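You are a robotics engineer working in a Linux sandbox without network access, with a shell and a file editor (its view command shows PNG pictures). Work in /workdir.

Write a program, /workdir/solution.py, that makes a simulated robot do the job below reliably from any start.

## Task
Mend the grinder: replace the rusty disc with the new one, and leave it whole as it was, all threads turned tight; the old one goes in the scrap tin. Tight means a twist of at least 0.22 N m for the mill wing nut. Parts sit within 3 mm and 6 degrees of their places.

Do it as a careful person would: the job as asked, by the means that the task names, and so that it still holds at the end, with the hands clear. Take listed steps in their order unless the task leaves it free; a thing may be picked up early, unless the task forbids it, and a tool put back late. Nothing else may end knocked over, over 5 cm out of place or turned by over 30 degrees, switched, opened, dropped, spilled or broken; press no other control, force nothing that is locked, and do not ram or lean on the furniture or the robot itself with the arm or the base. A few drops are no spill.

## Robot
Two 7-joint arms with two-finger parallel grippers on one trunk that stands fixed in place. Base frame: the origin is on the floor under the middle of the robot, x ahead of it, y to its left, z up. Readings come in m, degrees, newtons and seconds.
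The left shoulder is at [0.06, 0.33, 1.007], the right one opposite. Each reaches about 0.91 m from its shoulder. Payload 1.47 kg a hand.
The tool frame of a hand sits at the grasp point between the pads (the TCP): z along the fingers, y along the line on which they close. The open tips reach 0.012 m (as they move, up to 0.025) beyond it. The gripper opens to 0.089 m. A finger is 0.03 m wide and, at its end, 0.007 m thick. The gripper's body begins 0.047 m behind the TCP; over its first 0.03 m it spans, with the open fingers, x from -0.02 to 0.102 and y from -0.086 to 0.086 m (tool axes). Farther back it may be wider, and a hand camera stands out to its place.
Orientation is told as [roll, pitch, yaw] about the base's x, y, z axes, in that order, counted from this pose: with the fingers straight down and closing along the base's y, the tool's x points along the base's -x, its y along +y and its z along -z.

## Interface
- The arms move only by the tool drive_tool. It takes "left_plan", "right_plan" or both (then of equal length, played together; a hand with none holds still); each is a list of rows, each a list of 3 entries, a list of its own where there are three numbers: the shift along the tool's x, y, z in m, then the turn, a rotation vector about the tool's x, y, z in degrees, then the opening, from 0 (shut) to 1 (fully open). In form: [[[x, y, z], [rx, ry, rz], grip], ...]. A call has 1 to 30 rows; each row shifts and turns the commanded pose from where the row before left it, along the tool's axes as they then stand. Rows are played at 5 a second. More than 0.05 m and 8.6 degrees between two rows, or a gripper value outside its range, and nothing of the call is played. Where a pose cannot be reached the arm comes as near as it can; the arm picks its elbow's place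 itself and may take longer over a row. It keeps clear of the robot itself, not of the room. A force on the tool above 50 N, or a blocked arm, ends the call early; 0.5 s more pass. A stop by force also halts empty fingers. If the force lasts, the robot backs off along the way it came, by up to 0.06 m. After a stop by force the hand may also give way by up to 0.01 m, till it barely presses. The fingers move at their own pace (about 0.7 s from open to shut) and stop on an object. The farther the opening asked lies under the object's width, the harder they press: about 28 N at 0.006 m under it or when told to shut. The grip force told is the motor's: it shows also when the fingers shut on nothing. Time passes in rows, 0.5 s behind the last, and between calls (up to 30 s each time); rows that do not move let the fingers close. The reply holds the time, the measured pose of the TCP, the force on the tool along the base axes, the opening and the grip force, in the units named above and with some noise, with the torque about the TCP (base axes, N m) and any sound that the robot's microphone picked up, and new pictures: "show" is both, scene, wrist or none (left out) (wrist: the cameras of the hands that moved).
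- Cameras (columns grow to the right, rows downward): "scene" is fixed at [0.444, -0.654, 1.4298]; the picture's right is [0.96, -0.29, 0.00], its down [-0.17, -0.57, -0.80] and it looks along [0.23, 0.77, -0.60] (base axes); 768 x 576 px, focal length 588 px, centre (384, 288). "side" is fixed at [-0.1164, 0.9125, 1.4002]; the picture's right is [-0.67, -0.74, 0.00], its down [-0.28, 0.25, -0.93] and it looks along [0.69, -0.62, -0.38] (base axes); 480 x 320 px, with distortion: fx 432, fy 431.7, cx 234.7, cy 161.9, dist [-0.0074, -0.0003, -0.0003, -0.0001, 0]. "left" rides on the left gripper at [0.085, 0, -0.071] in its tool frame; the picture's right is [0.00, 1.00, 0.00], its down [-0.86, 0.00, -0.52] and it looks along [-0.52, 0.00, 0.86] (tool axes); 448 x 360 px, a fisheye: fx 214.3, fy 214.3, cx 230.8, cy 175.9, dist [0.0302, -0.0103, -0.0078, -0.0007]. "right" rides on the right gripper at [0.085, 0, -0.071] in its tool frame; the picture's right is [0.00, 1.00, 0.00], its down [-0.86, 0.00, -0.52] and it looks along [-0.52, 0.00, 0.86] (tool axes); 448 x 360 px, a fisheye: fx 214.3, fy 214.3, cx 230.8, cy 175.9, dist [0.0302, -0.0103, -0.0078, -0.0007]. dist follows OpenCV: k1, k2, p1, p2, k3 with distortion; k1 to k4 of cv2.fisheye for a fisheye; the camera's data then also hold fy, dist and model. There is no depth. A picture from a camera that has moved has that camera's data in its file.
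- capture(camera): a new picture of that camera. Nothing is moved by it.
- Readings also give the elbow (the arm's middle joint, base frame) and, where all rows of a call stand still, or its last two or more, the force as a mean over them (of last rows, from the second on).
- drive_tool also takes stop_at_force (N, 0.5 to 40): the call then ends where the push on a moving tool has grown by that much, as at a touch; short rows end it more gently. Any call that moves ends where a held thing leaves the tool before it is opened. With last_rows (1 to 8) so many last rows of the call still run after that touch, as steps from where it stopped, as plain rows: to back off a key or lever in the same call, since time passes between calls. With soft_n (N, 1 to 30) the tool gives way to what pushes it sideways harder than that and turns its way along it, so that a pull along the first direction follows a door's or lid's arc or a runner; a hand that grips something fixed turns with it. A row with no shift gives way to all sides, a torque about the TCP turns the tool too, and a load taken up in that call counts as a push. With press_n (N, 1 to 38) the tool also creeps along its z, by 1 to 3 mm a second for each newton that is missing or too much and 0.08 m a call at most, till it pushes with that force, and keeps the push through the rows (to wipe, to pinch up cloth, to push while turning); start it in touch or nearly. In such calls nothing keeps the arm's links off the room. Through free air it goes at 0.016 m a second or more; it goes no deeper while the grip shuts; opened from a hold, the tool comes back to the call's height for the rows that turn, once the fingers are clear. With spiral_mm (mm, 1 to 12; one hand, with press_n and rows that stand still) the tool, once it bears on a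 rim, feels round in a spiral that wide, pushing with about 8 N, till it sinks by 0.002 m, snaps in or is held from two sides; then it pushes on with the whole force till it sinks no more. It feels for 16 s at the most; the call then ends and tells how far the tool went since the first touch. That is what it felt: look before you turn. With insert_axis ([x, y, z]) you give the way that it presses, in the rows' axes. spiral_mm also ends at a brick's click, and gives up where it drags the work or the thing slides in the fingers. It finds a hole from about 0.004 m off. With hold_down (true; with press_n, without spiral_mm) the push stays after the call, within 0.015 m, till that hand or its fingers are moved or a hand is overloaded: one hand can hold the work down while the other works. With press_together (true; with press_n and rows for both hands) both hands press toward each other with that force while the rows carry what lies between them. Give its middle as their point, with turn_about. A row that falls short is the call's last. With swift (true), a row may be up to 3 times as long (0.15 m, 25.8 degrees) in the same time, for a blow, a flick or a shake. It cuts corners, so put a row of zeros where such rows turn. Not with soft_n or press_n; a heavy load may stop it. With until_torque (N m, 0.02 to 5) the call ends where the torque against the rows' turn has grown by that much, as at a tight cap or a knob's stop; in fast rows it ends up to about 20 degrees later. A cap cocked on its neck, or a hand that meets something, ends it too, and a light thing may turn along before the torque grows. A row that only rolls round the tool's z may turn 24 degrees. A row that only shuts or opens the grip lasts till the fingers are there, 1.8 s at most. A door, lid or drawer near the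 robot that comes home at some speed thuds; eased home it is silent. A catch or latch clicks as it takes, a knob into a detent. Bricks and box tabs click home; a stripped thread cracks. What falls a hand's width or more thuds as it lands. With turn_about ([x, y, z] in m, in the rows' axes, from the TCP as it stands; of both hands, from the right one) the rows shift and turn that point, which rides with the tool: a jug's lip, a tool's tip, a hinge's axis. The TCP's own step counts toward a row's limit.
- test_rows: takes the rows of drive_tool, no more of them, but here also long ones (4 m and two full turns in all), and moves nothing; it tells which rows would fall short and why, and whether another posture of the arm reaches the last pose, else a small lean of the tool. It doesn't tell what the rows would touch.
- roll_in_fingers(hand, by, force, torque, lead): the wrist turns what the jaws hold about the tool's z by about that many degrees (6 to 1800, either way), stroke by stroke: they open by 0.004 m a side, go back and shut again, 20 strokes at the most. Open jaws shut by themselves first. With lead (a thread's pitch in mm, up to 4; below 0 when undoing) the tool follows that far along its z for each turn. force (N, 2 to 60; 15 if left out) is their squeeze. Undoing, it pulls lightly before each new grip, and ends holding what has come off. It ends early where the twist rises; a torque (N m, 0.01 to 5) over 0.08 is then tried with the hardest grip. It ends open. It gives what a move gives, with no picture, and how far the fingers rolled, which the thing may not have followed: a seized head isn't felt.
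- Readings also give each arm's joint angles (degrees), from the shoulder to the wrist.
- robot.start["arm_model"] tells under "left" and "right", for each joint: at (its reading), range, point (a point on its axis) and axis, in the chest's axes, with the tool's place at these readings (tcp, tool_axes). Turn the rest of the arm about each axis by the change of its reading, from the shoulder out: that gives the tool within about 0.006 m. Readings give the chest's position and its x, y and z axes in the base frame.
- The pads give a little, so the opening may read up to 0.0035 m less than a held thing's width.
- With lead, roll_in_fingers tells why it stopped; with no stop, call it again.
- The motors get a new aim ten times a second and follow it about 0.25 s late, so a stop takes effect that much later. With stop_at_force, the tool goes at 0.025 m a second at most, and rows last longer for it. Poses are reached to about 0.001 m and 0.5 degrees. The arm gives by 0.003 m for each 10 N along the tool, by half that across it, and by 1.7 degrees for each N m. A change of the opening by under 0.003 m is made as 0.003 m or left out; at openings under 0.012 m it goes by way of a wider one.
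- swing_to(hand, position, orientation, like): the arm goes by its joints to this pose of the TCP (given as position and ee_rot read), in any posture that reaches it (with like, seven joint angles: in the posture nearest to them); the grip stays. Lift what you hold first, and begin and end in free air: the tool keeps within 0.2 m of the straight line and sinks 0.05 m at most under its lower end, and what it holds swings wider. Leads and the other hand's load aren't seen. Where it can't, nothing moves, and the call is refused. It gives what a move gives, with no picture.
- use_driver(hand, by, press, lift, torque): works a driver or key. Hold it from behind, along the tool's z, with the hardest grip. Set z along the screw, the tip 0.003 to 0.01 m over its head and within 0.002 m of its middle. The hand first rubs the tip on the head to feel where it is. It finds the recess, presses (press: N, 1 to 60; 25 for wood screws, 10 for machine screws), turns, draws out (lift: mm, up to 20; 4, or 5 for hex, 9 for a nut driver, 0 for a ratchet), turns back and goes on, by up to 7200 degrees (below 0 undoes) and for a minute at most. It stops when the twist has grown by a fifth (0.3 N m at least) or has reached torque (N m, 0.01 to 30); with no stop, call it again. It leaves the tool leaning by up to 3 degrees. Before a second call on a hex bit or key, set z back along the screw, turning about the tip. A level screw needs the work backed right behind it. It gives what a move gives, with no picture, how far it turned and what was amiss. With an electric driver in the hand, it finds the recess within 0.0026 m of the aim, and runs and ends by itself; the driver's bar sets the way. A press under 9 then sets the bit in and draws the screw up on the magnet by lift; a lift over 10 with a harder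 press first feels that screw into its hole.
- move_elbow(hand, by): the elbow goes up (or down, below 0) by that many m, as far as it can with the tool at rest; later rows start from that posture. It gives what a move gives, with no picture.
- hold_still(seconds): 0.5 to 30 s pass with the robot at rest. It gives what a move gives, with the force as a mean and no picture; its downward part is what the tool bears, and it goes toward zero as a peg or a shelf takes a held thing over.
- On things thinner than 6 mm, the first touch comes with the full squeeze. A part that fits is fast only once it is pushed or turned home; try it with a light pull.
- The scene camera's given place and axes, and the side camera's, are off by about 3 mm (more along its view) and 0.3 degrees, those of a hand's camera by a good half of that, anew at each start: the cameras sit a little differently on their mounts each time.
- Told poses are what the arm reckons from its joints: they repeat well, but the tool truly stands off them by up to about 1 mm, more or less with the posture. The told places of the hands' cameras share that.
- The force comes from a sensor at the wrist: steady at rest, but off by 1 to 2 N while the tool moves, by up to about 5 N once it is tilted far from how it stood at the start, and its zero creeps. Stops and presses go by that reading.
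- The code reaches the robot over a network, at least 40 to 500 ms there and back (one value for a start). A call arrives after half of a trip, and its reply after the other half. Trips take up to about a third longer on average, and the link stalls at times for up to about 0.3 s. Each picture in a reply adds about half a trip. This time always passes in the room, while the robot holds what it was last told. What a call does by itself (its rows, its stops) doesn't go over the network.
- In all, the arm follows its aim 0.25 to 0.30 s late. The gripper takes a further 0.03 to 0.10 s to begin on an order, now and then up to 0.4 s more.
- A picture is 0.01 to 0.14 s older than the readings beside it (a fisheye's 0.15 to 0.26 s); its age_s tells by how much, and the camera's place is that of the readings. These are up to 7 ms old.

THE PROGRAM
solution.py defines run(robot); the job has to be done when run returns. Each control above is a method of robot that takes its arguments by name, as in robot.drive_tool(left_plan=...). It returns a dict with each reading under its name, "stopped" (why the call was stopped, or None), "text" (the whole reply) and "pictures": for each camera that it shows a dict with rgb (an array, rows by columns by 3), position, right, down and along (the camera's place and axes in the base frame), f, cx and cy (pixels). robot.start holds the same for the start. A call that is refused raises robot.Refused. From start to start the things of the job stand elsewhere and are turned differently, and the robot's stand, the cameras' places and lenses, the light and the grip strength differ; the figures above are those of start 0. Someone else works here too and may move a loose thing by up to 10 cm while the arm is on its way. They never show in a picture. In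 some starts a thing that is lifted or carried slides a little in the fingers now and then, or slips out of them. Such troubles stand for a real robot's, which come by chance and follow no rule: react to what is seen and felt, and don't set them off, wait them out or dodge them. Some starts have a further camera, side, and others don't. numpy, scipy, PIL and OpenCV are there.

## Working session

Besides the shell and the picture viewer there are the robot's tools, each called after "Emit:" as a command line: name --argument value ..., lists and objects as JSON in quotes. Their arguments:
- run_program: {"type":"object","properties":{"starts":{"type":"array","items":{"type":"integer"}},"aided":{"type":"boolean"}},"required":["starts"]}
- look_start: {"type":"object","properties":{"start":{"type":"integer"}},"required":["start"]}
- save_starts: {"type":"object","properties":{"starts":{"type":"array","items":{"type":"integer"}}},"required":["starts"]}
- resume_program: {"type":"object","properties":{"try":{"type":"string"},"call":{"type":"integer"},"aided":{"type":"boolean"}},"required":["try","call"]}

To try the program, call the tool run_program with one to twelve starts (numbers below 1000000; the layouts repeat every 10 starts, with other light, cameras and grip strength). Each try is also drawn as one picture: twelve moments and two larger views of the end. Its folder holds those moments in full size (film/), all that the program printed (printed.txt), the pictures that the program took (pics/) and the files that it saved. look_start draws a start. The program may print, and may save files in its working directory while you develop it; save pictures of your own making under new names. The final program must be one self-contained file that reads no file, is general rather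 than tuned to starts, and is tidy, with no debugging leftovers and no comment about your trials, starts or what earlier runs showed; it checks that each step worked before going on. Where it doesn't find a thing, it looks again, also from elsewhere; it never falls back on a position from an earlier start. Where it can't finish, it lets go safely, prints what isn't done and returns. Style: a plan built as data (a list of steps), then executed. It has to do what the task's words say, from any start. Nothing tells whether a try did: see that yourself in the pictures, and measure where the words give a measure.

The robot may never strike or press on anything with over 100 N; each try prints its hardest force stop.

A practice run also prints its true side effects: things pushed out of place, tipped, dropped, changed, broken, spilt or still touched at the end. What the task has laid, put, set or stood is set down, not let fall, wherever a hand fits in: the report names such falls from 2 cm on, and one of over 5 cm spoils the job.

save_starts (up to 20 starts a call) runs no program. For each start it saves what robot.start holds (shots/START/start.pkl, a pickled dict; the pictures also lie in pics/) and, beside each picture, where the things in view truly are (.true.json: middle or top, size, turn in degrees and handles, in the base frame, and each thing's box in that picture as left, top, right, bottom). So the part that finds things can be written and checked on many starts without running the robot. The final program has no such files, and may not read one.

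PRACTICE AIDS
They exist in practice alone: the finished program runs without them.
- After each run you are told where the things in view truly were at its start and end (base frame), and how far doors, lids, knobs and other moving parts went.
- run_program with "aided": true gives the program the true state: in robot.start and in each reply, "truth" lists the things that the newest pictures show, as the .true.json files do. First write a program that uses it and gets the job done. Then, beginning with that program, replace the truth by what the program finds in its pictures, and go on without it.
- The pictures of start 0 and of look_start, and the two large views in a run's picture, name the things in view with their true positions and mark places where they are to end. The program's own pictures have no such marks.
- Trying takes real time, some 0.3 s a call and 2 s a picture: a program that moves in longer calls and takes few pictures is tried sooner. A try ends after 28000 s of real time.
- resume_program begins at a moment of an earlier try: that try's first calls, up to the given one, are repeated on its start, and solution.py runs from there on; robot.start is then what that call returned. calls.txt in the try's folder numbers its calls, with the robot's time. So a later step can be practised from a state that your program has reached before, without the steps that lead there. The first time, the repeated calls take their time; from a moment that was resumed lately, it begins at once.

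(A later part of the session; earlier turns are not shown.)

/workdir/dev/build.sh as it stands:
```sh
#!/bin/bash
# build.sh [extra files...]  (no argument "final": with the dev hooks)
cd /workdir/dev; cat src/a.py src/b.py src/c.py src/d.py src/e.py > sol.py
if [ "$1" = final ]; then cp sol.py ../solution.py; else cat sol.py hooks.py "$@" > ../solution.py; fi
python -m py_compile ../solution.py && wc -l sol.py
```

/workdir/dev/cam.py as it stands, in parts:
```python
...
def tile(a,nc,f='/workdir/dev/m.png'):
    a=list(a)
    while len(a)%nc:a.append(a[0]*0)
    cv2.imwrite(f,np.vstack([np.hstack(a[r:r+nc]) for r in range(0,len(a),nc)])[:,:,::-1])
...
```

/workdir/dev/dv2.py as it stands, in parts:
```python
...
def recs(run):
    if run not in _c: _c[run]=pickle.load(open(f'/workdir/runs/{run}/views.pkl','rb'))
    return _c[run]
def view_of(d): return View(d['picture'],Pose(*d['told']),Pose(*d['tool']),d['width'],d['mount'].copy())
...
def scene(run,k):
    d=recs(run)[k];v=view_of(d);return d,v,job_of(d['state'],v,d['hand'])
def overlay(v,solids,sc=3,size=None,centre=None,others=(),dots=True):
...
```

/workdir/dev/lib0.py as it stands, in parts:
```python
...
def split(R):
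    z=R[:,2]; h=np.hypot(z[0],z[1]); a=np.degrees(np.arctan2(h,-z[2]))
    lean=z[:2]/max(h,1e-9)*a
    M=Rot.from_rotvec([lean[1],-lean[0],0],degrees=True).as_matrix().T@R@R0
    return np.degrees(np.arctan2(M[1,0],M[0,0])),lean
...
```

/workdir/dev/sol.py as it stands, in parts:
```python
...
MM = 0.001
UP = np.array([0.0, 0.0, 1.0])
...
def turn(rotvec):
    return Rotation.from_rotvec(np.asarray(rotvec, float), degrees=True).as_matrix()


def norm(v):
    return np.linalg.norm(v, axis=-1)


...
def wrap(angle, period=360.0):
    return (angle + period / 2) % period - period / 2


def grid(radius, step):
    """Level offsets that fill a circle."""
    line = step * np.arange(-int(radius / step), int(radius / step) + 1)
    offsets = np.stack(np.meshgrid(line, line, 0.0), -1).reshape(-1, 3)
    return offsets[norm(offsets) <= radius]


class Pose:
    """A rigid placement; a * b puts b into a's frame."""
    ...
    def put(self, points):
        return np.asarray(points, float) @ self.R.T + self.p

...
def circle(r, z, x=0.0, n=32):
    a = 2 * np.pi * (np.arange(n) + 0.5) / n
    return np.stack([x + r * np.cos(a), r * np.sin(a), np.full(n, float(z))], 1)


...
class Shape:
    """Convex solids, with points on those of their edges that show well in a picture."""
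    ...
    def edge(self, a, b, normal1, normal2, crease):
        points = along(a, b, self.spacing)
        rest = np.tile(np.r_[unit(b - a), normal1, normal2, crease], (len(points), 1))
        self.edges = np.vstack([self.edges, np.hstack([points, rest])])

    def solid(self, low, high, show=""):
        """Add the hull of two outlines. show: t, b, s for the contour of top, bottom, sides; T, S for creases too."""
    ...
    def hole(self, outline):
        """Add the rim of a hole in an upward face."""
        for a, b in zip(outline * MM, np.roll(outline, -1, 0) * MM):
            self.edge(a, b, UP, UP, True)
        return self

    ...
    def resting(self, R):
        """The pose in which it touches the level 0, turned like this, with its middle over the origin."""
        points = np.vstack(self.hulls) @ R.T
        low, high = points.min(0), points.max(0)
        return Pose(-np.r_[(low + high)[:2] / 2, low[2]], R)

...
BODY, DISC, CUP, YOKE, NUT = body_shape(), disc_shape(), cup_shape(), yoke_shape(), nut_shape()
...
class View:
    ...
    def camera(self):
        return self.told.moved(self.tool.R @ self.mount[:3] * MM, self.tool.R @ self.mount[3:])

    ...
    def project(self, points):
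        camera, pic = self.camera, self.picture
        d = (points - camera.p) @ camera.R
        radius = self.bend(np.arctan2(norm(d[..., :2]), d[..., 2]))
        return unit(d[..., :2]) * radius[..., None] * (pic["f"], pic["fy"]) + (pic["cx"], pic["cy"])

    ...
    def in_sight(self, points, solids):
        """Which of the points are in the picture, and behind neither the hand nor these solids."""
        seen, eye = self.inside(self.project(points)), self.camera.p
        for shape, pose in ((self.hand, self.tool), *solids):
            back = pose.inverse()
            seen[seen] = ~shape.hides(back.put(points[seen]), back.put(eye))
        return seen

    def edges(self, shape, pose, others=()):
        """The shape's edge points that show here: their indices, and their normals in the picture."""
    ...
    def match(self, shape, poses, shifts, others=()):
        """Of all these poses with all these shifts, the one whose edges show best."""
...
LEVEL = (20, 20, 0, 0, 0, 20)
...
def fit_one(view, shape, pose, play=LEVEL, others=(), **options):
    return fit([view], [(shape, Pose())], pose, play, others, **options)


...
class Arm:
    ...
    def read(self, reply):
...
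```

```bash
cd /workdir/dev; cat hooks.py; cat x_drop2.py; cat res.py; cat dv2.py; cat t15.py; cat t16.py; cat lg2.sh lg.sh f.sh; ls /workdir /workdir/*/ | head -80
```

```text
# ---- dev hooks
import pickle as _pk, sys as _sys, time as _tm, traceback as _tb
np.set_printoptions(suppress=True, linewidth=250, precision=2)
_LOG = open('log.txt', 'w'); _V = []; _S = dict(n=0, t=0, job=None, truth=None)
def _log(*a): print(*a, file=_LOG, flush=True)
def _f(v, k=1, d=1): return '[' + ' '.join(f'{x*k:.{d}f}' for x in np.ravel(v)) + ']'
def _P(p): return 'None' if p is None else f'{_f(p.p,1000)} y{p.yaw:.1f} t{p.tilt:.1f}'
def _who(k=2):
    f = _sys._getframe(k); o = []
    while f and len(o) < 3:
        if not f.f_code.co_name.startswith(('_', '<')): o.append(f.f_code.co_name)
        f = f.f_back
    return '<'.join(o)
class _Robot:
    def __init__(s, r): s.r = r; s.start = r.start; s.Refused = r.Refused
    def __getattr__(s, n):
        def _call(**k):
            _S['n'] += 1; r = getattr(s.r, n)(**k)
            if r.get('truth'): _S['truth'] = r['truth']
            if 't' in r: _S['t'] = r['t']
            if n == 'drive_tool':
                a = _S['job'].left if 'left_plan' in k else _S['job'].right; h = a.hand; aim = a.aim.copy(); a.read(r); e = a.now - aim
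                snd = [l[:100] for l in r['text'].split('\n') if any(w in l for w in ('sound', 'heard', 'spiral', 'short'))]
                _log(f"{_S['n']} {r['t']:.0f}s {h[0]} {_who()} n{len(k[h+'_plan'])} {_f(a.now[:3],1000)} y{a.now[3]:.0f} e{_f(e[:3],1000)}{_f(e[3:])} F{_f(a.force)} T{a.twist:.2f} w{a.width*1000:.1f}", (r['stopped'] or '')[:150], *snd, *([f"lean{_f(a.now[4:],1,0)} J{_f(r[h+'_joint angles'],1,0)}"] if norm(a.now[4:]) > 40 else []))
            return r
        return _call
_look = Arm.look
def _look2(s):
    v = _look(s); j = _S['job']; v.k = len(_V)
    _V.append(dict(picture={k: x for k, x in v.picture.items()}, told=(v.told.p, v.told.R), tool=(v.tool.p, v.tool.R), width=s.width, mount=s.mount.copy(), who=_who(), n=_S['n'], hand=s.hand, truth=_S['truth'], fits=[],
                   state=_pk.loads(_pk.dumps(_state(j)))))
    _log(f"{_S['n']} LOOK {v.k} {_who()}")
    return v
Arm.look = _look2
_fit = fit
def fit(views, shapes, pose, *a, **k):
    p, sh = _fit(views, shapes, pose, *a, **k)
    name = {BODY: 'B', DISC: 'D', CUP: 'C', YOKE: 'Y', NUT: 'N', TIN: 'T'}.get(shapes[0][0], '?'); tt = ''
    key = dict(B='fixed grinding', D='disc', C='cup', Y='yoke', N='nut').get(name, '##'); h = dict(B=.0745, D=.0105, C=.008, Y=.017, N=.011).get(name, 0)
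    c = [t for t in (_S['truth'] or []) if key in t['name'] and 'centre' in t]
    if c:
        q = p.put([0, 0, h]); t = min(c, key=lambda t: norm(q - t['centre'])); tt = f"ERR {_f(q - t['centre'],1000)} y{wrap(p.yaw - t['yaw'], dict(B=360, D=60, C=1e-3).get(name, 180)):.1f} t{t.get('tilt')}"
    _log(f"    fit {_who()} {name} {_P(p)} share {sh:.2f} moved {_f(p.p - pose.p,1000)}", tt)
    for v in views:
        if hasattr(v, 'k'): _V[v.k]['fits'].append((name, len(shapes), p.p, p.R, sh, _who()))
    return p, sh
def _wrapstep(k, words, f):
    def _step(job, *a):
        _log(f"=== {words} (t={_S['t']:.0f}, call {_S['n']})"); ok = False
        try: f(job, *a); ok = True
        except Exception as e:
            _log('!!!', type(e).__name__, e); raise
        finally:
            _pk.dump(_V, open('views.pkl', 'wb'))
            _pk.dump(dict(_state(job), step=k + ok, ok=ok), open(f"state_{_S['n']}.pkl", 'wb'))
    return _step
def _enc(v): return ('Pose', v.p, v.R) if isinstance(v, Pose) else ('Part', v.name) if isinstance(v, Part) else v
def _dec(j, v): return (Pose(v[1], v[2]) if v[0] == 'Pose' else j.parts[v[1]]) if isinstance(v, tuple) and v and isinstance(v[0], str) else v
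def _state(j):
    return dict(job={k: _enc(getattr(j, k)) for k in ('grinder', 'home', 'tin', 'board')},
                parts={n: {k: _enc(getattr(p, k)) for k in ('mounted', 'pose', 'seat', 'rise', 'lost', 'spot')} for n, p in j.parts.items()},
                arms={a.hand: {k: _enc(getattr(a, k)) for k in ('mount', 'aim', 'opening', 'load', 'held', 'tool_in_camera')} for a in j.arms})
def _restore(j, s):
    for o, d in [(j, s['job'])] + [(j.parts[n], d) for n, d in s['parts'].items()] + [(getattr(j, n), d) for n, d in s['arms'].items()]:
        for k, v in d.items(): setattr(o, k, _dec(j, v))
PLAN = [(w, _wrapstep(k, w, f), *a) for k, (w, f, *a) in enumerate(PLAN)]
_RESUME = None
_init = Job.__init__
def _init2(s, robot):
    if _RESUME:
        robot.start = dict(robot.start); z = np.eye(3)
        robot.start['pictures'] = {h: dict(position=z[0], right=z[0], down=z[1], along=z[2]) for h in ('left', 'right')}
    _init(s, robot); _S['job'] = s
    if _RESUME:
        _restore(s, _RESUME)
        if not _RESUME['ok']:
            try: s.recover()
            except Setback as e: _log('!!! recover', e)
Job.__init__ = _init2
_recover = Job.recover
def _recover2(s):
    _log('--- recover')
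    try: _recover(s)
    except Exception as e:
        _log('!!! recover', type(e).__name__, e); raise
    finally: _pk.dump(_V, open('views.pkl', 'wb'))
Job.recover = _recover2
_run = run
def run(robot):
    t0 = _tm.time()
    try: _run(_Robot(robot))
    except Exception: _log(_tb.format_exc()); raise
    finally: _pk.dump(_V, open('views.pkl', 'wb')); _log('mount', _S['job'].left.mount, 'real', round(_tm.time() - t0), 'sim', _S['t'])

# ---- drop test: open the fingers during some carries, then let the real recovery work
_rng = None; _done = set(); _ALT = None; _P_DROP = dict(nut=.6, yoke=.4, cup=.5, disc=.2)
_travel = Job.travel
def _travel2(s, arm, goal):
    global _rng, _ALT
    if _rng is None:
        _rng = np.random.default_rng(int(abs(s.left.tool_in_camera.p[0] * 1e9 + s.left.aim[:3].sum() * 1e7)) % 2**31 + 7); _ALT = _rng.random() < .35; _log('ALT', _ALT)
    part = arm.load
    key = part and (part.name, 'insert' in _who(2))
    if not part or key in _done: return _travel(s, arm, goal)
    _done.add(key)
    if _rng.random() > _P_DROP[part.name.split()[-1]]: return _travel(s, arm, goal)
    real = arm.robot; k = int(_rng.integers(1, 6)); w = min(1, (arm.width + .012) / FULL_OPENING)
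    class _R:
        def drive_tool(_, **kw):
            rows = kw[arm.hand + '_plan']; rows = rows[:k + 3]; n = len(rows)
            for r in rows[min(k, n - 1):]: r[2] = w
            real.drive_tool(**{arm.hand + '_plan': rows})
            r = real.drive_tool(**{arm.hand + '_plan': [[[0, 0, 0], [0, 0, 0], 0]]}); r['stopped'] = 'test drop'
            return r
    arm.robot = _R()
    try: _travel(s, arm, goal)
    finally:
        arm.robot = real; real.capture(camera='scene'); name = part.name.replace('first ', '').replace('second ', '')
        _log('DROP', part.name, key[1], 'row', k, 'grinder', _P(s.grinder), [(t['centre'], t['yaw'], t.get('tilt')) for t in _S['truth'] if name in t['name']])
Job.travel = _travel2
_grips = Part.grips.fget
Part.grips = property(lambda p: _grips(p)[::-1] if _ALT and not p.mounted and not p.on_side else _grips(p))
# res.py RUN:CALL[:NSTEPS] ... [-e "stmts on s"]
import sys,pickle
args=sys.argv[1:];stm=[]
if '-e' in args: i=args.index('-e');stm=args[i+1:];args=args[:i]
S=[]
for a in args:
    run,call,*n=a.split(':');s=pickle.load(open(f'/workdir/runs/{run}/state_{call}.pkl','rb'));s['n']=int(n[0]) if n else 99
    for kv in stm: exec(kv)
    S.append(s);print(run,s['step'],s['ok'])
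open('/workdir/dev/x_res.py','w').write(f"""
_STATES = _pk.loads({pickle.dumps(S)!r})
_run3 = run
def run(robot):
    global _RESUME, PLAN
    _RESUME = min(_STATES, key=lambda s: sum(norm(s['arms'][h]['aim'][:3] - robot.start[h + '_position']) for h in ('left', 'right')))
    PLAN = PLAN[_RESUME['step']:][:_RESUME['n']]
    _run3(robot)
""")
from sol import *
import pickle,sys
from cam import tile,gam
np.set_printoptions(suppress=True,linewidth=200,precision=2)
SH=dict(B=BODY,D=DISC,C=CUP,Y=YOKE,N=NUT,T=TIN)
_c={}
def recs(run):
    if run not in _c: _c[run]=pickle.load(open(f'/workdir/runs/{run}/views.pkl','rb'))
    return _c[run]
def view_of(d): return View(d['picture'],Pose(*d['told']),Pose(*d['tool']),d['width'],d['mount'].copy())
def _dec(j, v): return (Pose(v[1], v[2]) if v[0] == 'Pose' else j.parts[v[1]]) if isinstance(v, tuple) and v and isinstance(v[0], str) else v
class R: Refused=Exception
_start=pickle.load(open('/workdir/shots/0/start.pkl','rb'))
def job_of(s,view=None,hand='left'):
    r=R();r.start=_start;j=Job(r)
    for o, d in [(j, s['job'])] + [(j.parts[n], d) for n, d in s['parts'].items()] + [(getattr(j, n), d) for n, d in s['arms'].items()]:
        for k, v in d.items(): setattr(o, k, _dec(j, v))
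    for a in j.arms: a.tool=pose_of(a.aim);a.now=a.aim.copy()
    if view: getattr(j,hand).tool=view.tool
    return j
def scene(run,k):
    d=recs(run)[k];v=view_of(d);return d,v,job_of(d['state'],v,d['hand'])
def overlay(v,solids,sc=3,size=None,centre=None,others=(),dots=True):
    im=cv2.resize(gam(v.picture['rgb'],.75),None,fx=sc,fy=sc,interpolation=cv2.INTER_CUBIC)
    for k,(s,at) in enumerate(solids if dots else []):
        i,n=v.edges(s,at,[*solids[:k],*solids[k+1:],*others])
        if not len(i): continue
        px=v.project(at.put(s.edges[i,:3]));g,st=v.nearest_edge(px,n,2);ok=(norm(g-px)<1)&(st>5)
        for q,o in zip(px,ok): cv2.circle(im,(int((q[0]+.5)*sc*4-2),int((q[1]+.5)*sc*4-2)),4,(0,255,0) if o else (255,0,255),-1,cv2.LINE_AA,2)
    if size:
        c=v.project(solids[0][1].put(solids[0][0].points)).mean(0) if centre is None else np.array(centre)
        im=cv2.getRectSubPix(im,(int(size[0]),int(size[1])),tuple(map(float,c*sc)))
    return im
def show(items,nc=3,sc=5,size=(400,400),fi=0,dots=True):
    ims=[]
    for run,k in items:
        d=recs(run)[k];v=view_of(d);f=d['fits'][fi]
        im=overlay(v,[(SH[f[0]],Pose(f[2],f[3]))],sc,size,dots=dots);cv2.putText(im,f'{run[-2:]}:{k} {f[4]:.2f}',(5,20),0,.6,(255,255,0),2);ims.append(im)
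    tile(ims,nc)
from dv2 import *
def nut(hub,wg,ymin,hole=True):
    s = Shape(1.0)
    s.solid(circle(8.2, 0), circle(8.6, 11.7), hub)
    if hole: s.hole(circle(4.2, 11.7, n=24))
    wing = np.array([[8, 0, 2], [13.1, 0, 4.6], [18.5, 0, 11.8], [18.5, 0, 19.8], [16.2, 0, 21.6], [12, 0, 20.8],[8, 0, 13.1]])
    for side in (-1, 1): s.solid(wing * [side, 1, 1] - [0, 2, 0], wing * [side, 1, 1] + [0, 2, 0], wg)
    s.edges=s.edges[s.edges[:,1]>ymin]
    return s
V={'old':NUT,'Tbs/T':nut('Tbs','T',-1),'Tb/T':nut('Tb','T',-1),'Tb/T/up':nut('Tb','T',0),'Tb/T/up/nohole':nut('Tb','T',0,False),'Tbs/T/up':nut('Tbs','T',0)}
items=[('017_start46',1),('017_start46',0),('013_start46',5),('013_start58',8),('013_start58',9),('014_start72',7),('014_start72',8),('014_start72',9),('014_start72',15),('014_start73',7),('014_start73',8),('014_start73',9)]+[('018_start58',k) for k in (1,4,5,6,7,8,9,10)]
up=[('017_start46',k) for k in (2,3,5)]+[('013_start42',k) for k in range(len(recs('013_start42'))) if any(f[0]=='N' and 'sight_loose' in f[5] for f in recs('013_start42')[k]['fits'])]
for name,S in V.items():
    A=[];B=[];U=[];E=[]
    for run,k in items+up:
        d,v,j=scene(run,k);T=[t for t in d['truth'] if 'nut' in t['name'] and t['centre'][2]<.76]
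        t=min(T,key=lambda t:norm(t['centre']-v.tool.p));res=[]
        others=[(BODY,j.grinder)]
        for rest in ON_SIDE[NUT]:
            poses=[Pose((*t['centre'][:2],j.level),yaw=a)*rest for a in range(0,360,10)]
            p,sh=fit_one(v,S,v.match(S,poses,grid(.015,.0015),others),LEVEL,others);res.append((sh,p))
        res.sort(key=lambda r:-r[0])
        if (run,k) in up: U.append(res[0][0]);continue
        p=res[0][1];A.append(res[0][0]);B.append(res[1][0]);E.append((round(norm((p.put([0,0,.011])-t['centre'])[:2])*1e3,1),round(wrap(p.yaw-t['yaw'],180))))
    print(name,'\n  best',np.array(A),'\n  2nd max',max(B),'upright as lying',np.array(U),'\n  err',np.array(E).T.tolist())
from sol import *
from scipy.spatial import ConvexHull
np.set_printoptions(suppress=True,precision=1)
for name,S in dict(nut=NUT,cup=CUP,yoke=YOKE,disc=DISC).items():
    hs=[ConvexHull(h) for h in S.hulls];P=np.vstack(S.hulls);lo,hi=P.min(0),P.max(0)
    X=np.random.default_rng(0).uniform(lo,hi,(400000,3));ins=np.zeros(len(X),bool)
    for h in hs: ins|=((X@h.equations[:,:3].T+h.equations[:,3])<0).all(1)
    if name=='nut': ins&=norm(X[:,:2])>.0042
    com=X[ins].mean(0);com[:2]=0
    # steepest descent of the COM height over directions
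    rng=np.random.default_rng(1);D=unit(rng.normal(size=(600,3)));Q=P-com
    h=lambda D:(D@Q.T).max(-1)
    for s in [.03]*150+[.01]*60+[.003]*40:
        C=unit(D[:,None]+s*rng.normal(size=(len(D),12,3)));H=h(C);k=H.argmin(1);b=H.min(1)<h(D);D[b]=C[np.arange(len(D)),k][b]
    from collections import Counter
    tilt=np.degrees(np.arccos(-D[:,2]));roll=np.degrees(np.arctan2(abs(D[:,0]),abs(D[:,1])))
    print(name,'com',com[2]*1e3,Counter((round(t),round(r/5)*5 if name in('nut','yoke') and 5<t<175 else 0,round(x*1e3,1)) for t,r,x in zip(tilt,roll,h(D))).most_common(9))
#!/bin/bash
# lg2.sh RUN nthDROP nlines width
awk -v n=$2 '/^DROP/{c++} c>=n' ../runs/$1/log.txt | grep -v -e "fit_loose.*share 0.[0-4]" -e "fit sight_grinder" -e "jaws<" -e "sight_mounted.*share 0.[0-4]" | ./f.sh 400 | sed 's/ e\[[^]]*\]\[[^]]*\]//; s/ moved \[[^]]*\]//; s/fit_loose<sight_loose/L/; s/ T-*0.0[0-9]//' | cut -c1-${4:-130} | head -${3:-30}
#!/bin/bash
# lg.sh RUN pattern before after
grep -B$3 -A$4 -m${5:-1} -e "$2" /workdir/runs/$1/log.txt | sed 's/play<//; s/fit fit_one</fit /; s/stopped in row \([0-9]*\) ([a-z]* hand):/STOP\1/; s/the force on the tool changed by as much.*/F/; s/the torque grew.*/T/; s/the commanded pose.*//' | cut -c1-${6:-185}
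#!/bin/bash
sed 's/stopped in row \([0-9]*\) ([a-z]* hand):/STOP\1/; s/play<//; s/fit fit_one</fit /; s/the force on the tool changed.*/F/; s/the torque grew.*/T/; s/the commanded pose.*//' | cut -c1-${1:-135}
/workdir:
__pycache__
dev
pics
runs
shots
solution.py
start0

/workdir/__pycache__/:
solution.cpython-313.pyc

/workdir/dev/:
build.sh
cam.py
dims.json
dv.py
dv2.py
e1.py
e2.py
e3.py
e4.py
e5.py
e6.py
e7.py
e8.py
ed.py
f.sh
hooks.py
last.sh
lg.sh
lg2.sh
lib0.py
m.png
m2.png
mont.py
res.py
sheet.py
sheet0.png
sheet1.png
sol.py
src
src_v1
src_v2
src_v3
t1.py
t10.py
t11.py
t12.py
t13.py
t14.py
t15.py
t16.py
t2.py
t3.py
t4.py
t5.py
t6.py
t7.py
t8.py
t9.py
tune.py
v1.py
v2.py
v3.py
v4.py
v5.py
v6.py
vis.py
x_drop.py
x_drop2.py
x_e1.py
x_res.py
z.png

/workdir/pics/:

/workdir/runs/:
002_start0
003_start0
```

```bash
cd /workdir/dev; ./build.sh; ls ../runs | grep -E "^01[3-9]" | tr '\n' ' '; for s in 80 81 82 83 84 85 86 87 88 89; do echo "== $s"; grep -E "^(DROP|ALT)" ../runs/019_start$s/log.txt | cut -c1-260; done; python t16.py
```

```text
1435 sol.py
013_start42 013_start44 013_start46 013_start47 013_start50 013_start51 013_start53 013_start55 013_start58 013_start59 013_start62 013_start64 014_start70 014_start71 014_start72 014_start73 014_start74 014_start75 014_start76 014_start77 014_start78 014_start79 015_start78 016_start78 017_start46 018_start58 019_start80 019_start81 019_start82 019_start83 019_start84 019_start85 019_start86 019_start87 019_start88 019_start89 == 80
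ALT False
DROP first wing nut False row 1 grinder [699.8 269.1 731.2] y-51.4 t0.0 [([0.658, 0.321, 0.875], -72.0, 0), ([0.74, 0.218, 0.867], -51.0, 0)]
DROP second wing nut False row 5 grinder [700.4 269.5 731.2] y-51.5 t0.0 [([0.609, 0.52, 0.741], 109.0, 0), ([0.691, 0.374, 0.741], -78.0, 0)]
DROP thrust cup False row 4 grinder [700.2 269.5 731.2] y-51.4 t0.0 [([0.683, 0.296, 0.831], 121.0, 90)]
== 81
ALT False
DROP second wing nut False row 2 grinder [728.1 264.8 729.5] y-85.0 t0.0 [([0.679, 0.534, 0.741], 49.0, 0), ([0.685, 0.314, 0.741], -32.0, 180)]
== 82
ALT False
DROP first wing nut False row 5 grinder [701.3 356.7 731.2] y-133.7 t0.0 [([0.735, 0.488, 0.738], 35.0, 123), ([0.655, 0.309, 0.867], -134.0, 0)]
== 83
ALT False
DROP first wing nut False row 4 grinder [693.5 190.7 730.4] y-63.9 t0.0 [([0.663, 0.249, 0.875], 32.0, 0), ([0.722, 0.131, 0.867], -64.0, 0)]
DROP yoke False row 4 grinder [686.5 196.8 730.4] y-53.2 t0.0 [([0.664, 0.289, 0.778], -32.0, 24)]
== 84
ALT False
DROP first wing nut False row 3 grinder [718.1 192.2 731.5] y-113.5 t0.0 [([0.679, 0.31, 0.741], 38.0, 0), ([0.691, 0.132, 0.867], -113.0, 0)]
DROP second wing nut False row 1 grinder [718.8 193.1 731.5] y-113.5 t0.0 [([0.667, 0.322, 0.741], 60.0, 0), ([0.691, 0.132, 0.875], -132.0, 0)]
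DROP thrust cup False row 3 grinder [717.8 192.9 731.5] y-113.6 t0.0 [([0.717, 0.192, 0.838], -129.0, 0)]
DROP second wing nut True row 2 grinder [718.0 193.2 731.5] y-113.3 t0.0 [([0.743, 0.254, 0.867], 41.0, 0), ([0.666, 0.461, 0.741], 132.0, 0)]
== 85
ALT True
DROP first wing nut False row 2 grinder [734.0 391.7 730.8] y-76.0 t0.0 [([0.691, 0.562, 0.738], -12.0, 123), ([0.75, 0.328, 0.867], -76.0, 0)]
== 86
ALT False
DROP first wing nut False row 2 grinder [720.6 230.7 730.4] y-111.1 t0.0 [([0.75, 0.349, 0.738], 104.0, 123), ([0.697, 0.17, 0.867], -111.0, 0)]
== 87
ALT False
DROP second wing nut False row 3 grinder [722.9 309.9 730.1] y-113.4 t0.0 [([0.645, 0.568, 0.741], 82.0, 0), ([0.662, 0.443, 0.738], 140.0, 123)]
== 88
ALT False
DROP first wing nut False row 5 grinder [709.5 144.8 731.1] y-95.0 t0.0 [([0.771, 0.263, 0.738], 93.0, 123), ([0.703, 0.08, 0.867], -95.0, 0)]
== 89
ALT False
DROP first wing nut False row 5 grinder [717.8 287.1 730.8] y-68.4 t0.0 [([0.745, 0.428, 0.738], -81.0, 123), ([0.743, 0.227, 0.867], -68.0, 0)]
nut com 8.439389510197916 [((88, 20, np.float64(8.5)), 214), ((0, 0, np.float64(8.4)), 145), ((124, 0, np.float64(8.9)), 96), ((88, 10, np.float64(8.4)), 84), ((88, 0, np.float64(8.4)), 23), ((180, 0, np.float64(13.2)), 21), ((123, 0, np.float64(8.9)), 17)]
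cup com 7.822030796827816 [((90, 0, np.float64(12.9)), 273), ((0, 0, np.float64(7.8)), 165), ((180, 0, np.float64(8.2)), 162)]
yoke com 6.52197324592038 [((98, 0, np.float64(12.0)), 233), ((0, 0, np.float64(6.5)), 228), ((90, 0, np.float64(12.0)), 77), ((97, 0, np.float64(12.0)), 19), ((160, 90, np.float64(28.2)), 11), ((91, 0, np.float64(12.0)), 8), ((180, 0, np.float64(27.5)), 7), ((94, 0, np.float64(12.0)), 4), ((160, 90, np.float64(28.3)), 3)]
disc com 5.465553180427166 [((180, 0, np.float64(15.5)), 306), ((0, 0, np.float64(5.5)), 294)]
```

```bash
cd /workdir/dev; python - <<'E'
from dv2 import *
for s in (81,82,85,86,87,88,89):
    run=f'019_start{s}';R_=recs(run);o=[]
    for k,d in enumerate(R_):
        for t in d['truth'] or []:
            if 'nut' in t['name'] and (t.get('tilt') or 0)>100:
                v=view_of(d);px=v.project(np.array([t['centre']]))[0];vis=v.in_sight(np.array([t['centre']]),[(BODY,Pose(*d['state']['job']['grinder'][1:]))])[0]
                if vis:o.append((k,d['who'].split('<')[0],round(norm(v.camera.p-t['centre'])*100),t['tilt']))
    print(s,len(R_),o[:14])
    print([t for t in R_[-1]['truth'] if 'nut' in t['name']])
E
```

```text
81 27 [(8, 'search', 27, 180), (9, 'search', 28, 180), (13, 'search', 29, 180), (14, 'reach_for', 31, 180), (15, 'reach_for', 14, 180), (16, 'search', 27, 180), (17, 'reach_for', 15, 180), (18, 'search', 27, 180), (19, 'reach_for', 15, 180), (20, 'search', 27, 180), (21, 'reach_for', 15, 180), (22, 'search', 27, 180), (23, 'reach_for', 15, 180), (24, 'search', 27, 180)]
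[{'name': 'mill wing nut', 'centre': [0.679, 0.534, 0.741], 'size': [0.038, 0.017, 0.022], 'yaw': 49.0, 'tilt': 0, 'foot_top_z': [0.73, 0.752]}, {'name': 'mill wing nut', 'centre': [0.685, 0.314, 0.741], 'size': [0.038, 0.017, 0.022], 'yaw': -32.0, 'tilt': 180, 'foot_top_z': [0.73, 0.752]}]
82 67 [(7, 'search', 29, 123), (8, 'search', 31, 123), (9, 'reach_for', 15, 123), (10, 'search', 27, 123), (11, 'search', 28, 123), (12, 'reach_for', 15, 123), (13, 'search', 27, 123), (14, 'search', 27, 123), (15, 'reach_for', 15, 123), (16, 'search', 27, 123), (17, 'reach_for', 15, 123), (18, 'search', 27, 123), (19, 'search', 27, 123), (20, 'reach_for', 15, 123)]
[{'name': 'mill wing nut', 'centre': [0.735, 0.488, 0.738], 'size': [0.038, 0.017, 0.022], 'yaw': 35.0, 'tilt': 123, 'foot_top_z': [0.725, 0.751]}, {'name': 'mill wing nut', 'centre': [0.608, 0.254, 0.867], 'size': [0.038, 0.017, 0.022], 'yaw': -133.0, 'tilt': 0, 'foot_top_z': [0.856, 0.878]}]
85 64 [(7, 'search', 27, 123), (8, 'reach_for', 15, 123), (9, 'search', 27, 123), (10, 'reach_for', 15, 123), (11, 'search', 27, 123), (12, 'reach_for', 15, 123), (13, 'search', 27, 123), (14, 'reach_for', 16, 123), (15, 'search', 27, 123), (16, 'reach_for', 16, 123), (17, 'search', 27, 123), (18, 'reach_for', 15, 123), (19, 'search', 27, 123), (20, 'reach_for', 15, 123)]
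[{'name': 'mill wing nut', 'centre': [0.691, 0.562, 0.738], 'size': [0.038, 0.017, 0.022], 'yaw': -12.0, 'tilt': 123, 'foot_top_z': [0.725, 0.751]}, {'name': 'mill wing nut', 'centre': [0.75, 0.328, 0.867], 'size': [0.038, 0.017, 0.022], 'yaw': -76.0, 'tilt': 0, 'foot_top_z': [0.856, 0.878]}]
86 72 [(5, 'search', 27, 123), (6, 'reach_for', 14, 123), (7, 'search', 27, 123), (8, 'search', 27, 123), (9, 'search', 27, 123), (10, 'reach_for', 14, 123), (11, 'search', 27, 123), (12, 'search', 27, 123), (13, 'search', 27, 123), (14, 'reach_for', 24, 123), (16, 'reach_for', 15, 123), (17, 'search', 27, 123), (18, 'search', 27, 123), (19, 'search', 27, 123)]
[{'name': 'mill wing nut', 'centre': [0.75, 0.349, 0.738], 'size': [0.038, 0.017, 0.022], 'yaw': 104.0, 'tilt': 123, 'foot_top_z': [0.725, 0.751]}, {'name': 'mill wing nut', 'centre': [0.691, 0.083, 0.867], 'size': [0.038, 0.017, 0.022], 'yaw': -111.0, 'tilt': 0, 'foot_top_z': [0.856, 0.878]}]
87 63 [(10, 'search', 28, 123), (11, 'reach_for', 16, 123), (12, 'search', 27, 123), (13, 'reach_for', 16, 123), (14, 'search', 27, 123), (15, 'search', 27, 123), (16, 'reach_for', 16, 123), (17, 'search', 27, 123), (18, 'search', 27, 123), (19, 'reach_for', 16, 123), (20, 'search', 27, 123), (21, 'reach_for', 16, 123), (22, 'search', 27, 123), (23, 'reach_for', 16, 123)]
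[{'name': 'mill wing nut', 'centre': [0.645, 0.568, 0.741], 'size': [0.038, 0.017, 0.022], 'yaw': 82.0, 'tilt': 0, 'foot_top_z': [0.73, 0.752]}, {'name': 'mill wing nut', 'centre': [0.662, 0.443, 0.738], 'size': [0.038, 0.017, 0.022], 'yaw': 140.0, 'tilt': 123, 'foot_top_z': [0.725, 0.751]}]
88 76 [(7, 'search', 26, 123), (8, 'search', 29, 123), (9, 'search', 27, 123), (10, 'reach_for', 14, 123), (11, 'search', 26, 123), (12, 'search', 27, 123), (13, 'search', 27, 123), (14, 'search', 44, 123), (15, 'search', 43, 123), (16, 'reach_for', 14, 123), (17, 'search', 26, 123), (18, 'search', 27, 123), (19, 'search', 27, 123), (20, 'search', 44, 123)]
[{'name': 'mill wing nut', 'centre': [0.771, 0.263, 0.738], 'size': [0.038, 0.017, 0.022], 'yaw': 93.0, 'tilt': 123, 'foot_top_z': [0.725, 0.751]}, {'name': 'mill wing nut', 'centre': [0.645, -0.007, 0.867], 'size': [0.038, 0.017, 0.022], 'yaw': -95.0, 'tilt': 0, 'foot_top_z': [0.856, 0.878]}]
89 23 [(7, 'search', 26, 123), (8, 'search', 28, 123), (9, 'search', 27, 123), (10, 'search', 50, 123), (11, 'search', 42, 123), (12, 'reach_for', 15, 123), (13, 'search', 27, 123), (14, 'search', 27, 123), (15, 'reach_for', 26, 123), (16, 'search', 30, 123), (17, 'search', 27, 123), (18, 'search', 27, 123), (20, 'slide_grinder', 38, 123), (21, 'reach_for', 37, 123)]
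[{'name': 'mill wing nut', 'centre': [0.745, 0.428, 0.738], 'size': [0.038, 0.017, 0.022], 'yaw': -81.0, 'tilt': 123, 'foot_top_z': [0.725, 0.751]}, {'name': 'mill wing nut', 'centre': [0.705, 0.155, 0.867], 'size': [0.038, 0.017, 0.022], 'yaw': -68.0, 'tilt': 0, 'foot_top_z': [0.856, 0.878]}]
```

```bash
cd /workdir/dev; cat > t17.py <<'E'
from dv2 import *
items=[(81,15),(81,8),(82,9),(82,7),(85,8),(86,6),(87,11),(88,10),(89,12),(85,7),(86,5),(88,7)]
ims=[]
for s,k in items:
    d,v,j=scene(f'019_start{s}',k);t=[t for t in d['truth'] if 'nut' in t['name'] and t['tilt']>100][0]
    c=v.project(np.array([t['centre']]))[0]
    im=overlay(v,[],5,(300,300),centre=c,dots=False);cv2.putText(im,f'{s}:{k}',(5,20),0,.6,(255,255,0),2);ims.append(im)
tile(ims,4)
E
python t17.py
```

```text
(no output)
```

View /workdir/dev/m.png

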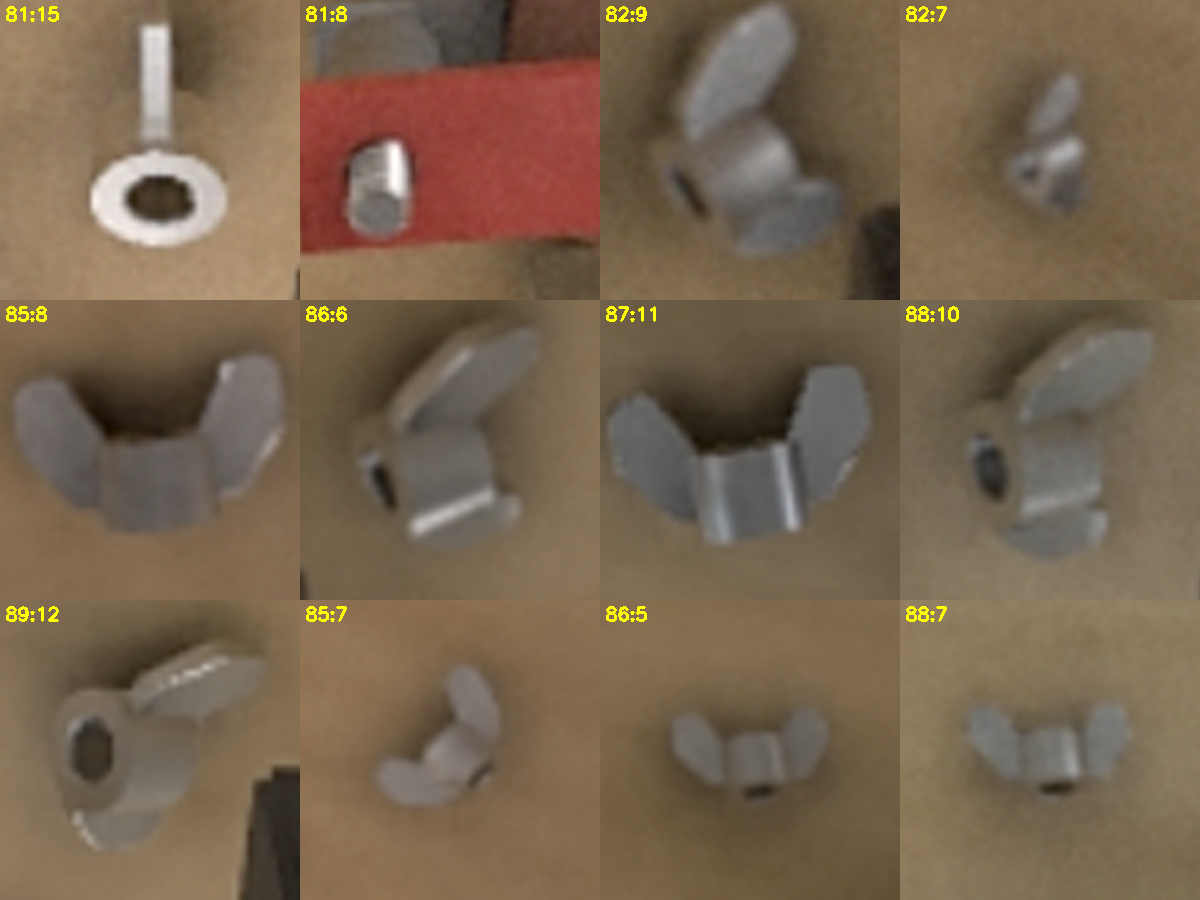

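```bash
cd /workdir/dev; cp -r src src_v4; cat > t18.py <<'E'
from dv2 import *
import itertools
def nut(hub,wg,ymin,bh=False):
    s = Shape(1.0)
    s.solid(circle(8.2, 0), circle(8.6, 11.7), hub)
    s.hole(circle(4.2, 11.7, n=24))
    if bh:
        o=circle(4.2,0,n=24)*MM
        for a,b in zip(o,np.roll(o,-1,0)): s.edge(a,b,-UP,-UP,True)
    wing = np.array([[8, 0, 2], [13.1, 0, 4.6], [18.5, 0, 11.8], [18.5, 0, 19.8], [16.2, 0, 21.6], [12, 0, 20.8],[8, 0, 13.1]])
    for side in (-1, 1): s.solid(wing * [side, 1, 1] - [0, 2, 0], wing * [side, 1, 1] + [0, 2, 0], wg)
    s.edges=s.edges[s.edges[:,1]>ymin]
    return s
L=nut('Tb','T',0);LH=nut('Tb','T',0,True);F=nut('Tsb','tbs',-1,True)
R=lambda t,r=0:NUT.resting(turn([t,0,0])@turn([0,0,r]))
C=[('up',NUT,Pose()),('90-',L,R(90,-18)),('90+',L,R(90,18)),('123',L,R(123)),('123H',LH,R(123)),('123F',F,R(123)),('180N',NUT,R(180)),('180F',F,R(180))]
items=[(f'019_start{s}',k) for s,ks in {81:(15,17,9,13),82:(9,7,8,12,10),85:(8,7,9,10),86:(6,5,7,8),87:(11,10,12,14),88:(10,7,8,9),89:(12,7,8,9)}.items() for k in ks]
items+=[('017_start46',1),('017_start46',0),('013_start46',5),('013_start58',8),('013_start58',9),('014_start72',7),('014_start72',8),('014_start72',9),('014_start72',15),('014_start73',7),('014_start73',8),('014_start73',9)]+[('018_start58',k) for k in (1,4,5,6,7,8,9,10)]
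items+=[('017_start46',k) for k in (2,3,5)]+[('013_start42',k) for k in range(len(recs('013_start42'))) if any(f[0]=='N' and 'sight_loose' in f[5] for f in recs('013_start42')[k]['fits'])]
print([c[0] for c in C])
for run,k in items:
    d,v,j=scene(run,k);T=[t for t in d['truth'] if 'nut' in t['name'] and t['centre'][2]<.76]
    t=max(T,key=lambda t:(t['tilt']>45,-norm(t['centre']-v.tool.p)));res=[];others=[(BODY,j.grinder)]
    for n,S,rest in C:
        poses=[Pose((*t['centre'][:2],j.level),yaw=a)*rest for a in range(0,360,10)]
        p,sh=fit_one(v,S,v.match(S,poses,grid(.009,.0015),others),LEVEL,others);res.append((sh,p))
    sh=np.array([r[0] for r in res]);b=sh.argmax();p=res[b][1]
    print(run[-2:],k,round(norm(v.camera.p-t['centre'])*100),'t',t['tilt'],sh,C[b][0],round(norm((p.put([0,0,.011])-t['centre'])[:2])*1e3,1),round(wrap(p.yaw-t['yaw'],180)))
E
time python t18.py
```

```text
['up', '90-', '90+', '123', '123H', '123F', '180N', '180F']
81 15 14 t 180 [0.39 0.33 0.35 0.39 0.43 0.38 0.7  0.66] 180N 4.8 1
81 17 15 t 180 [0.46 0.36 0.36 0.43 0.47 0.41 0.64 0.75] 180F 1.4 0
81 9 28 t 180 [0.69 0.54 0.54 0.57 0.48 0.53 0.58 0.63] up 2.5 -3
81 13 29 t 180 [0.78 0.48 0.54 0.51 0.49 0.53 0.73 0.81] 180F 1.7 0
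82 9 15 t 123 [0.43 0.53 0.47 0.63 0.66 0.71 0.43 0.43] 123F 0.6 -1
82 7 29 t 123 [0.38 0.53 0.42 0.76 0.77 0.67 0.44 0.44] 123H 0.7 0
82 8 31 t 123 [0.71 0.61 0.39 0.53 0.53 0.64 0.62 0.51] up 9.6 32
82 12 15 t 123 [0.42 0.38 0.41 0.75 0.75 0.76 0.53 0.41] 123F 1.0 -1
82 10 27 t 123 [0.5  0.52 0.63 0.92 0.91 0.87 0.54 0.52] 123 0.5 0
85 8 15 t 123 [0.34 0.45 0.34 0.65 0.65 0.67 0.58 0.51] 123F 1.7 -1
85 7 27 t 123 [0.47 0.61 0.59 0.87 0.88 0.81 0.45 0.44] 123H 1.8 0
85 9 27 t 123 [0.55 0.62 0.63 0.91 0.89 0.82 0.51 0.47] 123 1.5 0
85 10 15 t 123 [0.3  0.46 0.46 0.7  0.7  0.71 0.52 0.49] 123F 1.6 -1
86 6 14 t 123 [0.26 0.46 0.48 0.49 0.82 0.74 0.43 0.39] 123H 0.3 1
86 5 27 t 123 [0.6  0.63 0.62 0.86 0.9  0.73 0.55 0.47] 123H 0.3 0
86 7 27 t 123 [0.48 0.47 0.53 0.88 0.86 0.73 0.54 0.58] 123 0.7 0
86 8 27 t 123 [0.35 0.48 0.59 0.79 0.79 0.69 0.51 0.36] 123H 0.4 0
87 11 16 t 123 [0.43 0.47 0.57 0.79 0.79 0.79 0.55 0.47] 123 1.1 1
87 10 28 t 123 [0.55 0.63 0.67 0.94 0.96 0.86 0.52 0.49] 123H 1.4 0
87 12 27 t 123 [0.48 0.66 0.61 0.88 0.9  0.83 0.44 0.45] 123H 1.9 0
87 14 27 t 123 [0.44 0.61 0.58 0.9  0.91 0.85 0.57 0.51] 123H 1.3 1
88 10 14 t 123 [0.4  0.34 0.48 0.78 0.78 0.68 0.43 0.38] 123 1.0 0
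88 7 26 t 123 [0.45 0.56 0.65 0.89 0.89 0.79 0.61 0.52] 123H 1.2 0
88 8 29 t 123 [0.6  0.57 0.5  0.91 0.91 0.79 0.61 0.53] 123H 0.9 0
88 9 27 t 123 [0.62 0.51 0.52 0.82 0.84 0.87 0.64 0.47] 123F 1.3 -1
89 12 15 t 123 [0.34 0.43 0.45 0.83 0.85 0.83 0.44 0.36] 123H 0.8 0
89 7 26 t 123 [0.51 0.58 0.58 0.81 0.81 0.79 0.54 0.51] 123H 0.4 0
89 8 28 t 123 [0.53 0.54 0.59 0.87 0.89 0.7  0.53 0.45] 123H 0.8 -1
89 9 27 t 123 [0.57 0.59 0.52 0.77 0.78 0.78 0.49 0.5 ] 123F 0.3 0
46 1 16 t 90 [0.38 0.82 0.46 0.54 0.54 0.52 0.54 0.52] 90- 1.9 -2
46 0 33 t 90 [0.57 0.9  0.6  0.74 0.75 0.61 0.61 0.56] 90- 1.9 -1
46 5 33 t 90 [0.49 0.92 0.6  0.69 0.73 0.65 0.57 0.51] 90- 1.9 -1
58 8 29 t 90 [0.5  0.45 0.8  0.64 0.45 0.51 0.51 0.46] 90+ 1.0 -3
58 9 27 t 90 [0.58 0.6  0.93 0.59 0.6  0.59 0.59 0.49] 90+ 2.2 1
72 7 26 t 90 [0.54 0.89 0.74 0.65 0.61 0.69 0.54 0.51] 90- 0.8 -1
72 8 28 t 90 [0.56 0.61 0.71 0.53 0.59 0.61 0.65 0.53] 90+ 1.0 3
72 9 28 t 90 [0.53 0.66 0.76 0.77 0.69 0.71 0.56 0.53] 123 2.2 0
72 15 26 t 90 [0.52 0.76 0.86 0.59 0.55 0.59 0.47 0.41] 90+ 0.8 -1
73 7 27 t 90 [0.52 0.8  0.77 0.62 0.57 0.58 0.45 0.37] 90- 0.9 1
73 8 27 t 90 [0.53 0.86 0.57 0.53 0.57 0.36 0.51 0.53] 90- 1.7 0
73 9 27 t 90 [0.48 0.76 0.64 0.55 0.53 0.51 0.31 0.47] 90- 1.4 0
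58 1 29 t 90 [0.52 0.41 0.85 0.42 0.51 0.46 0.61 0.42] 90+ 0.6 -4
58 4 15 t 90 [0.46 0.5  0.76 0.43 0.52 0.38 0.43 0.37] 90+ 1.2 -4
58 5 15 t 90 [0.39 0.45 0.74 0.4  0.4  0.36 0.37 0.3 ] 90+ 2.0 -2
58 6 28 t 90 [0.41 0.56 0.79 0.56 0.48 0.43 0.55 0.5 ] 90+ 1.5 -1
58 7 15 t 90 [0.36 0.47 0.72 0.32 0.35 0.31 0.4  0.3 ] 90+ 2.1 -3
58 8 15 t 90 [0.33 0.49 0.76 0.36 0.44 0.49 0.42 0.3 ] 90+ 2.0 -1
58 9 28 t 90 [0.55 0.44 0.8  0.4  0.57 0.43 0.66 0.51] 90+ 1.4 -1
58 10 15 t 90 [0.34 0.43 0.65 0.42 0.44 0.33 0.4  0.3 ] 90+ 2.0 -1
46 2 16 t 0 [0.79 0.38 0.35 0.43 0.5  0.4  0.59 0.45] up 1.3 1
46 3 15 t 0 [0.87 0.4  0.27 0.36 0.29 0.39 0.63 0.38] up 1.2 0
46 5 15 t 0 [0.78 0.37 0.28 0.39 0.33 0.34 0.55 0.38] up 0.5 0
42 8 14 t 0 [0.76 0.35 0.36 0.42 0.34 0.36 0.4  0.37] up 1.8 0
42 11 14 t 0 [0.75 0.47 0.31 0.3  0.32 0.35 0.42 0.36] up 1.3 -1
42 30 14 t 0 [0.88 0.41 0.32 0.34 0.33 0.34 0.6  0.43] up 1.4 0
42 31 27 t 0 [0.84 0.5  0.48 0.47 0.46 0.36 0.76 0.63] up 0.4 1
42 32 14 t 0 [0.88 0.35 0.24 0.33 0.34 0.28 0.66 0.47] up 1.1 1
42 36 14 t 0 [0.87 0.29 0.29 0.32 0.34 0.36 0.62 0.43] up 0.9 0
real	1m3.294s
user	1m2.255s
sys	0m1.161s
```

```bash
cd /workdir/dev; python - <<'E'
s=open('t18.py').read()
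s=s.replace("C=[('up'","NH=nut('Ts','tbs',-1,True);B=nut('b','tbs',-1,True)\nC=[('up',NUT,Pose()),('90-',LH,R(90,-18)),('90+',LH,R(90,18)),('123H',LH,R(123)),('180NH',NH,R(180)),('180B',B,R(180)),('180LH',LH,R(180)),('180F',F,R(180))]\nC0=[('up'")
s=s.replace("{81:(15,17,9,13),82:(9,7,8,12,10),85:(8,7,9,10),86:(6,5,7,8),87:(11,10,12,14),88:(10,7,8,9),89:(12,7,8,9)}","{81:(15,17,19,21,23,9,13,14,16),82:(9,),85:(8,),86:(6,)}")
open('t19.py','w').write(s)
E
python t19.py
```

```text
['up', '90-', '90+', '123H', '180NH', '180B', '180LH', '180F']
81 15 14 t 180 [0.39 0.37 0.35 0.43 0.52 0.74 0.91 0.66] 180LH 1.5 2
81 17 15 t 180 [0.46 0.43 0.37 0.47 0.66 0.81 0.97 0.75] 180LH 1.7 1
81 19 15 t 180 [0.49 0.32 0.37 0.45 0.6  0.73 0.65 0.68] 180B 1.7 0
81 21 15 t 180 [0.39 0.36 0.4  0.47 0.63 0.72 0.7  0.68] 180B 1.5 0
81 23 15 t 180 [0.43 0.38 0.41 0.44 0.71 0.82 0.65 0.77] 180B 1.4 0
81 9 28 t 180 [0.69 0.54 0.54 0.48 0.58 0.63 0.86 0.63] 180LH 1.7 0
81 13 29 t 180 [0.78 0.48 0.54 0.49 0.73 0.92 0.78 0.81] 180B 1.6 1
81 14 31 t 180 [0.66 0.76 0.63 0.77 0.76 0.75 0.74 0.68] 123H 6.7 3
81 16 27 t 180 [0.67 0.61 0.54 0.53 0.69 0.71 0.95 0.7 ] 180LH 2.1 0
82 9 15 t 123 [0.43 0.53 0.47 0.66 0.42 0.48 0.49 0.43] 123H 1.2 3
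85 8 15 t 123 [0.34 0.45 0.34 0.65 0.49 0.55 0.51 0.51] 123H 1.9 2
86 6 14 t 123 [0.26 0.46 0.48 0.82 0.41 0.37 0.51 0.39] 123H 0.3 1
46 1 16 t 90 [0.38 0.82 0.46 0.54 0.5  0.62 0.73 0.52] 90- 1.9 -2
46 0 33 t 90 [0.57 0.9  0.6  0.75 0.55 0.58 0.58 0.56] 90- 1.9 -1
46 5 33 t 90 [0.49 0.92 0.6  0.73 0.56 0.5  0.78 0.51] 90- 1.9 -1
58 8 29 t 90 [0.5  0.45 0.8  0.45 0.55 0.53 0.69 0.46] 90+ 1.0 -3
58 9 27 t 90 [0.58 0.6  0.93 0.6  0.54 0.5  0.55 0.49] 90+ 2.2 1
72 7 26 t 90 [0.54 0.9  0.76 0.61 0.49 0.5  0.61 0.51] 90- 1.2 -2
72 8 28 t 90 [0.56 0.63 0.74 0.59 0.61 0.52 0.62 0.53] 90+ 1.1 4
72 9 28 t 90 [0.53 0.66 0.76 0.69 0.46 0.51 0.66 0.53] 90+ 0.4 -6
72 15 26 t 90 [0.52 0.76 0.86 0.55 0.45 0.49 0.62 0.41] 90+ 0.8 -1
73 7 27 t 90 [0.52 0.82 0.76 0.57 0.46 0.38 0.4  0.37] 90- 1.0 1
73 8 27 t 90 [0.53 0.86 0.57 0.57 0.46 0.5  0.57 0.53] 90- 1.7 0
73 9 27 t 90 [0.48 0.76 0.64 0.53 0.48 0.51 0.46 0.47] 90- 1.4 0
58 1 29 t 90 [0.52 0.41 0.85 0.51 0.5  0.55 0.71 0.42] 90+ 0.6 -4
58 4 15 t 90 [0.46 0.5  0.76 0.52 0.36 0.36 0.34 0.37] 90+ 1.2 -4
58 5 15 t 90 [0.39 0.33 0.74 0.4  0.23 0.39 0.43 0.3 ] 90+ 2.0 -2
58 6 28 t 90 [0.41 0.56 0.8  0.48 0.56 0.5  0.51 0.5 ] 90+ 1.4 -1
58 7 15 t 90 [0.36 0.4  0.72 0.35 0.34 0.35 0.38 0.3 ] 90+ 2.1 -3
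58 8 15 t 90 [0.33 0.45 0.76 0.44 0.36 0.29 0.46 0.3 ] 90+ 2.0 -1
58 9 28 t 90 [0.55 0.53 0.81 0.57 0.59 0.49 0.54 0.51] 90+ 1.4 -3
58 10 15 t 90 [0.34 0.35 0.65 0.44 0.37 0.23 0.47 0.3 ] 90+ 2.0 -1
46 2 16 t 0 [0.79 0.38 0.35 0.5  0.53 0.57 0.79 0.45] 180LH 1.7 20
46 3 15 t 0 [0.87 0.4  0.27 0.29 0.55 0.56 0.64 0.38] up 1.2 0
46 5 15 t 0 [0.78 0.32 0.28 0.33 0.51 0.46 0.58 0.38] up 0.5 0
42 8 14 t 0 [0.76 0.35 0.36 0.34 0.35 0.4  0.55 0.37] up 1.8 0
42 11 14 t 0 [0.75 0.47 0.31 0.32 0.38 0.42 0.52 0.36] up 1.3 -1
42 30 14 t 0 [0.88 0.33 0.29 0.33 0.53 0.52 0.51 0.43] up 1.4 0
42 31 27 t 0 [0.84 0.5  0.53 0.46 0.71 0.62 0.57 0.63] up 0.4 1
42 32 14 t 0 [0.88 0.35 0.24 0.34 0.57 0.53 0.62 0.47] up 1.1 1
42 36 14 t 0 [0.87 0.28 0.29 0.34 0.53 0.56 0.62 0.43] up 0.9 0
```

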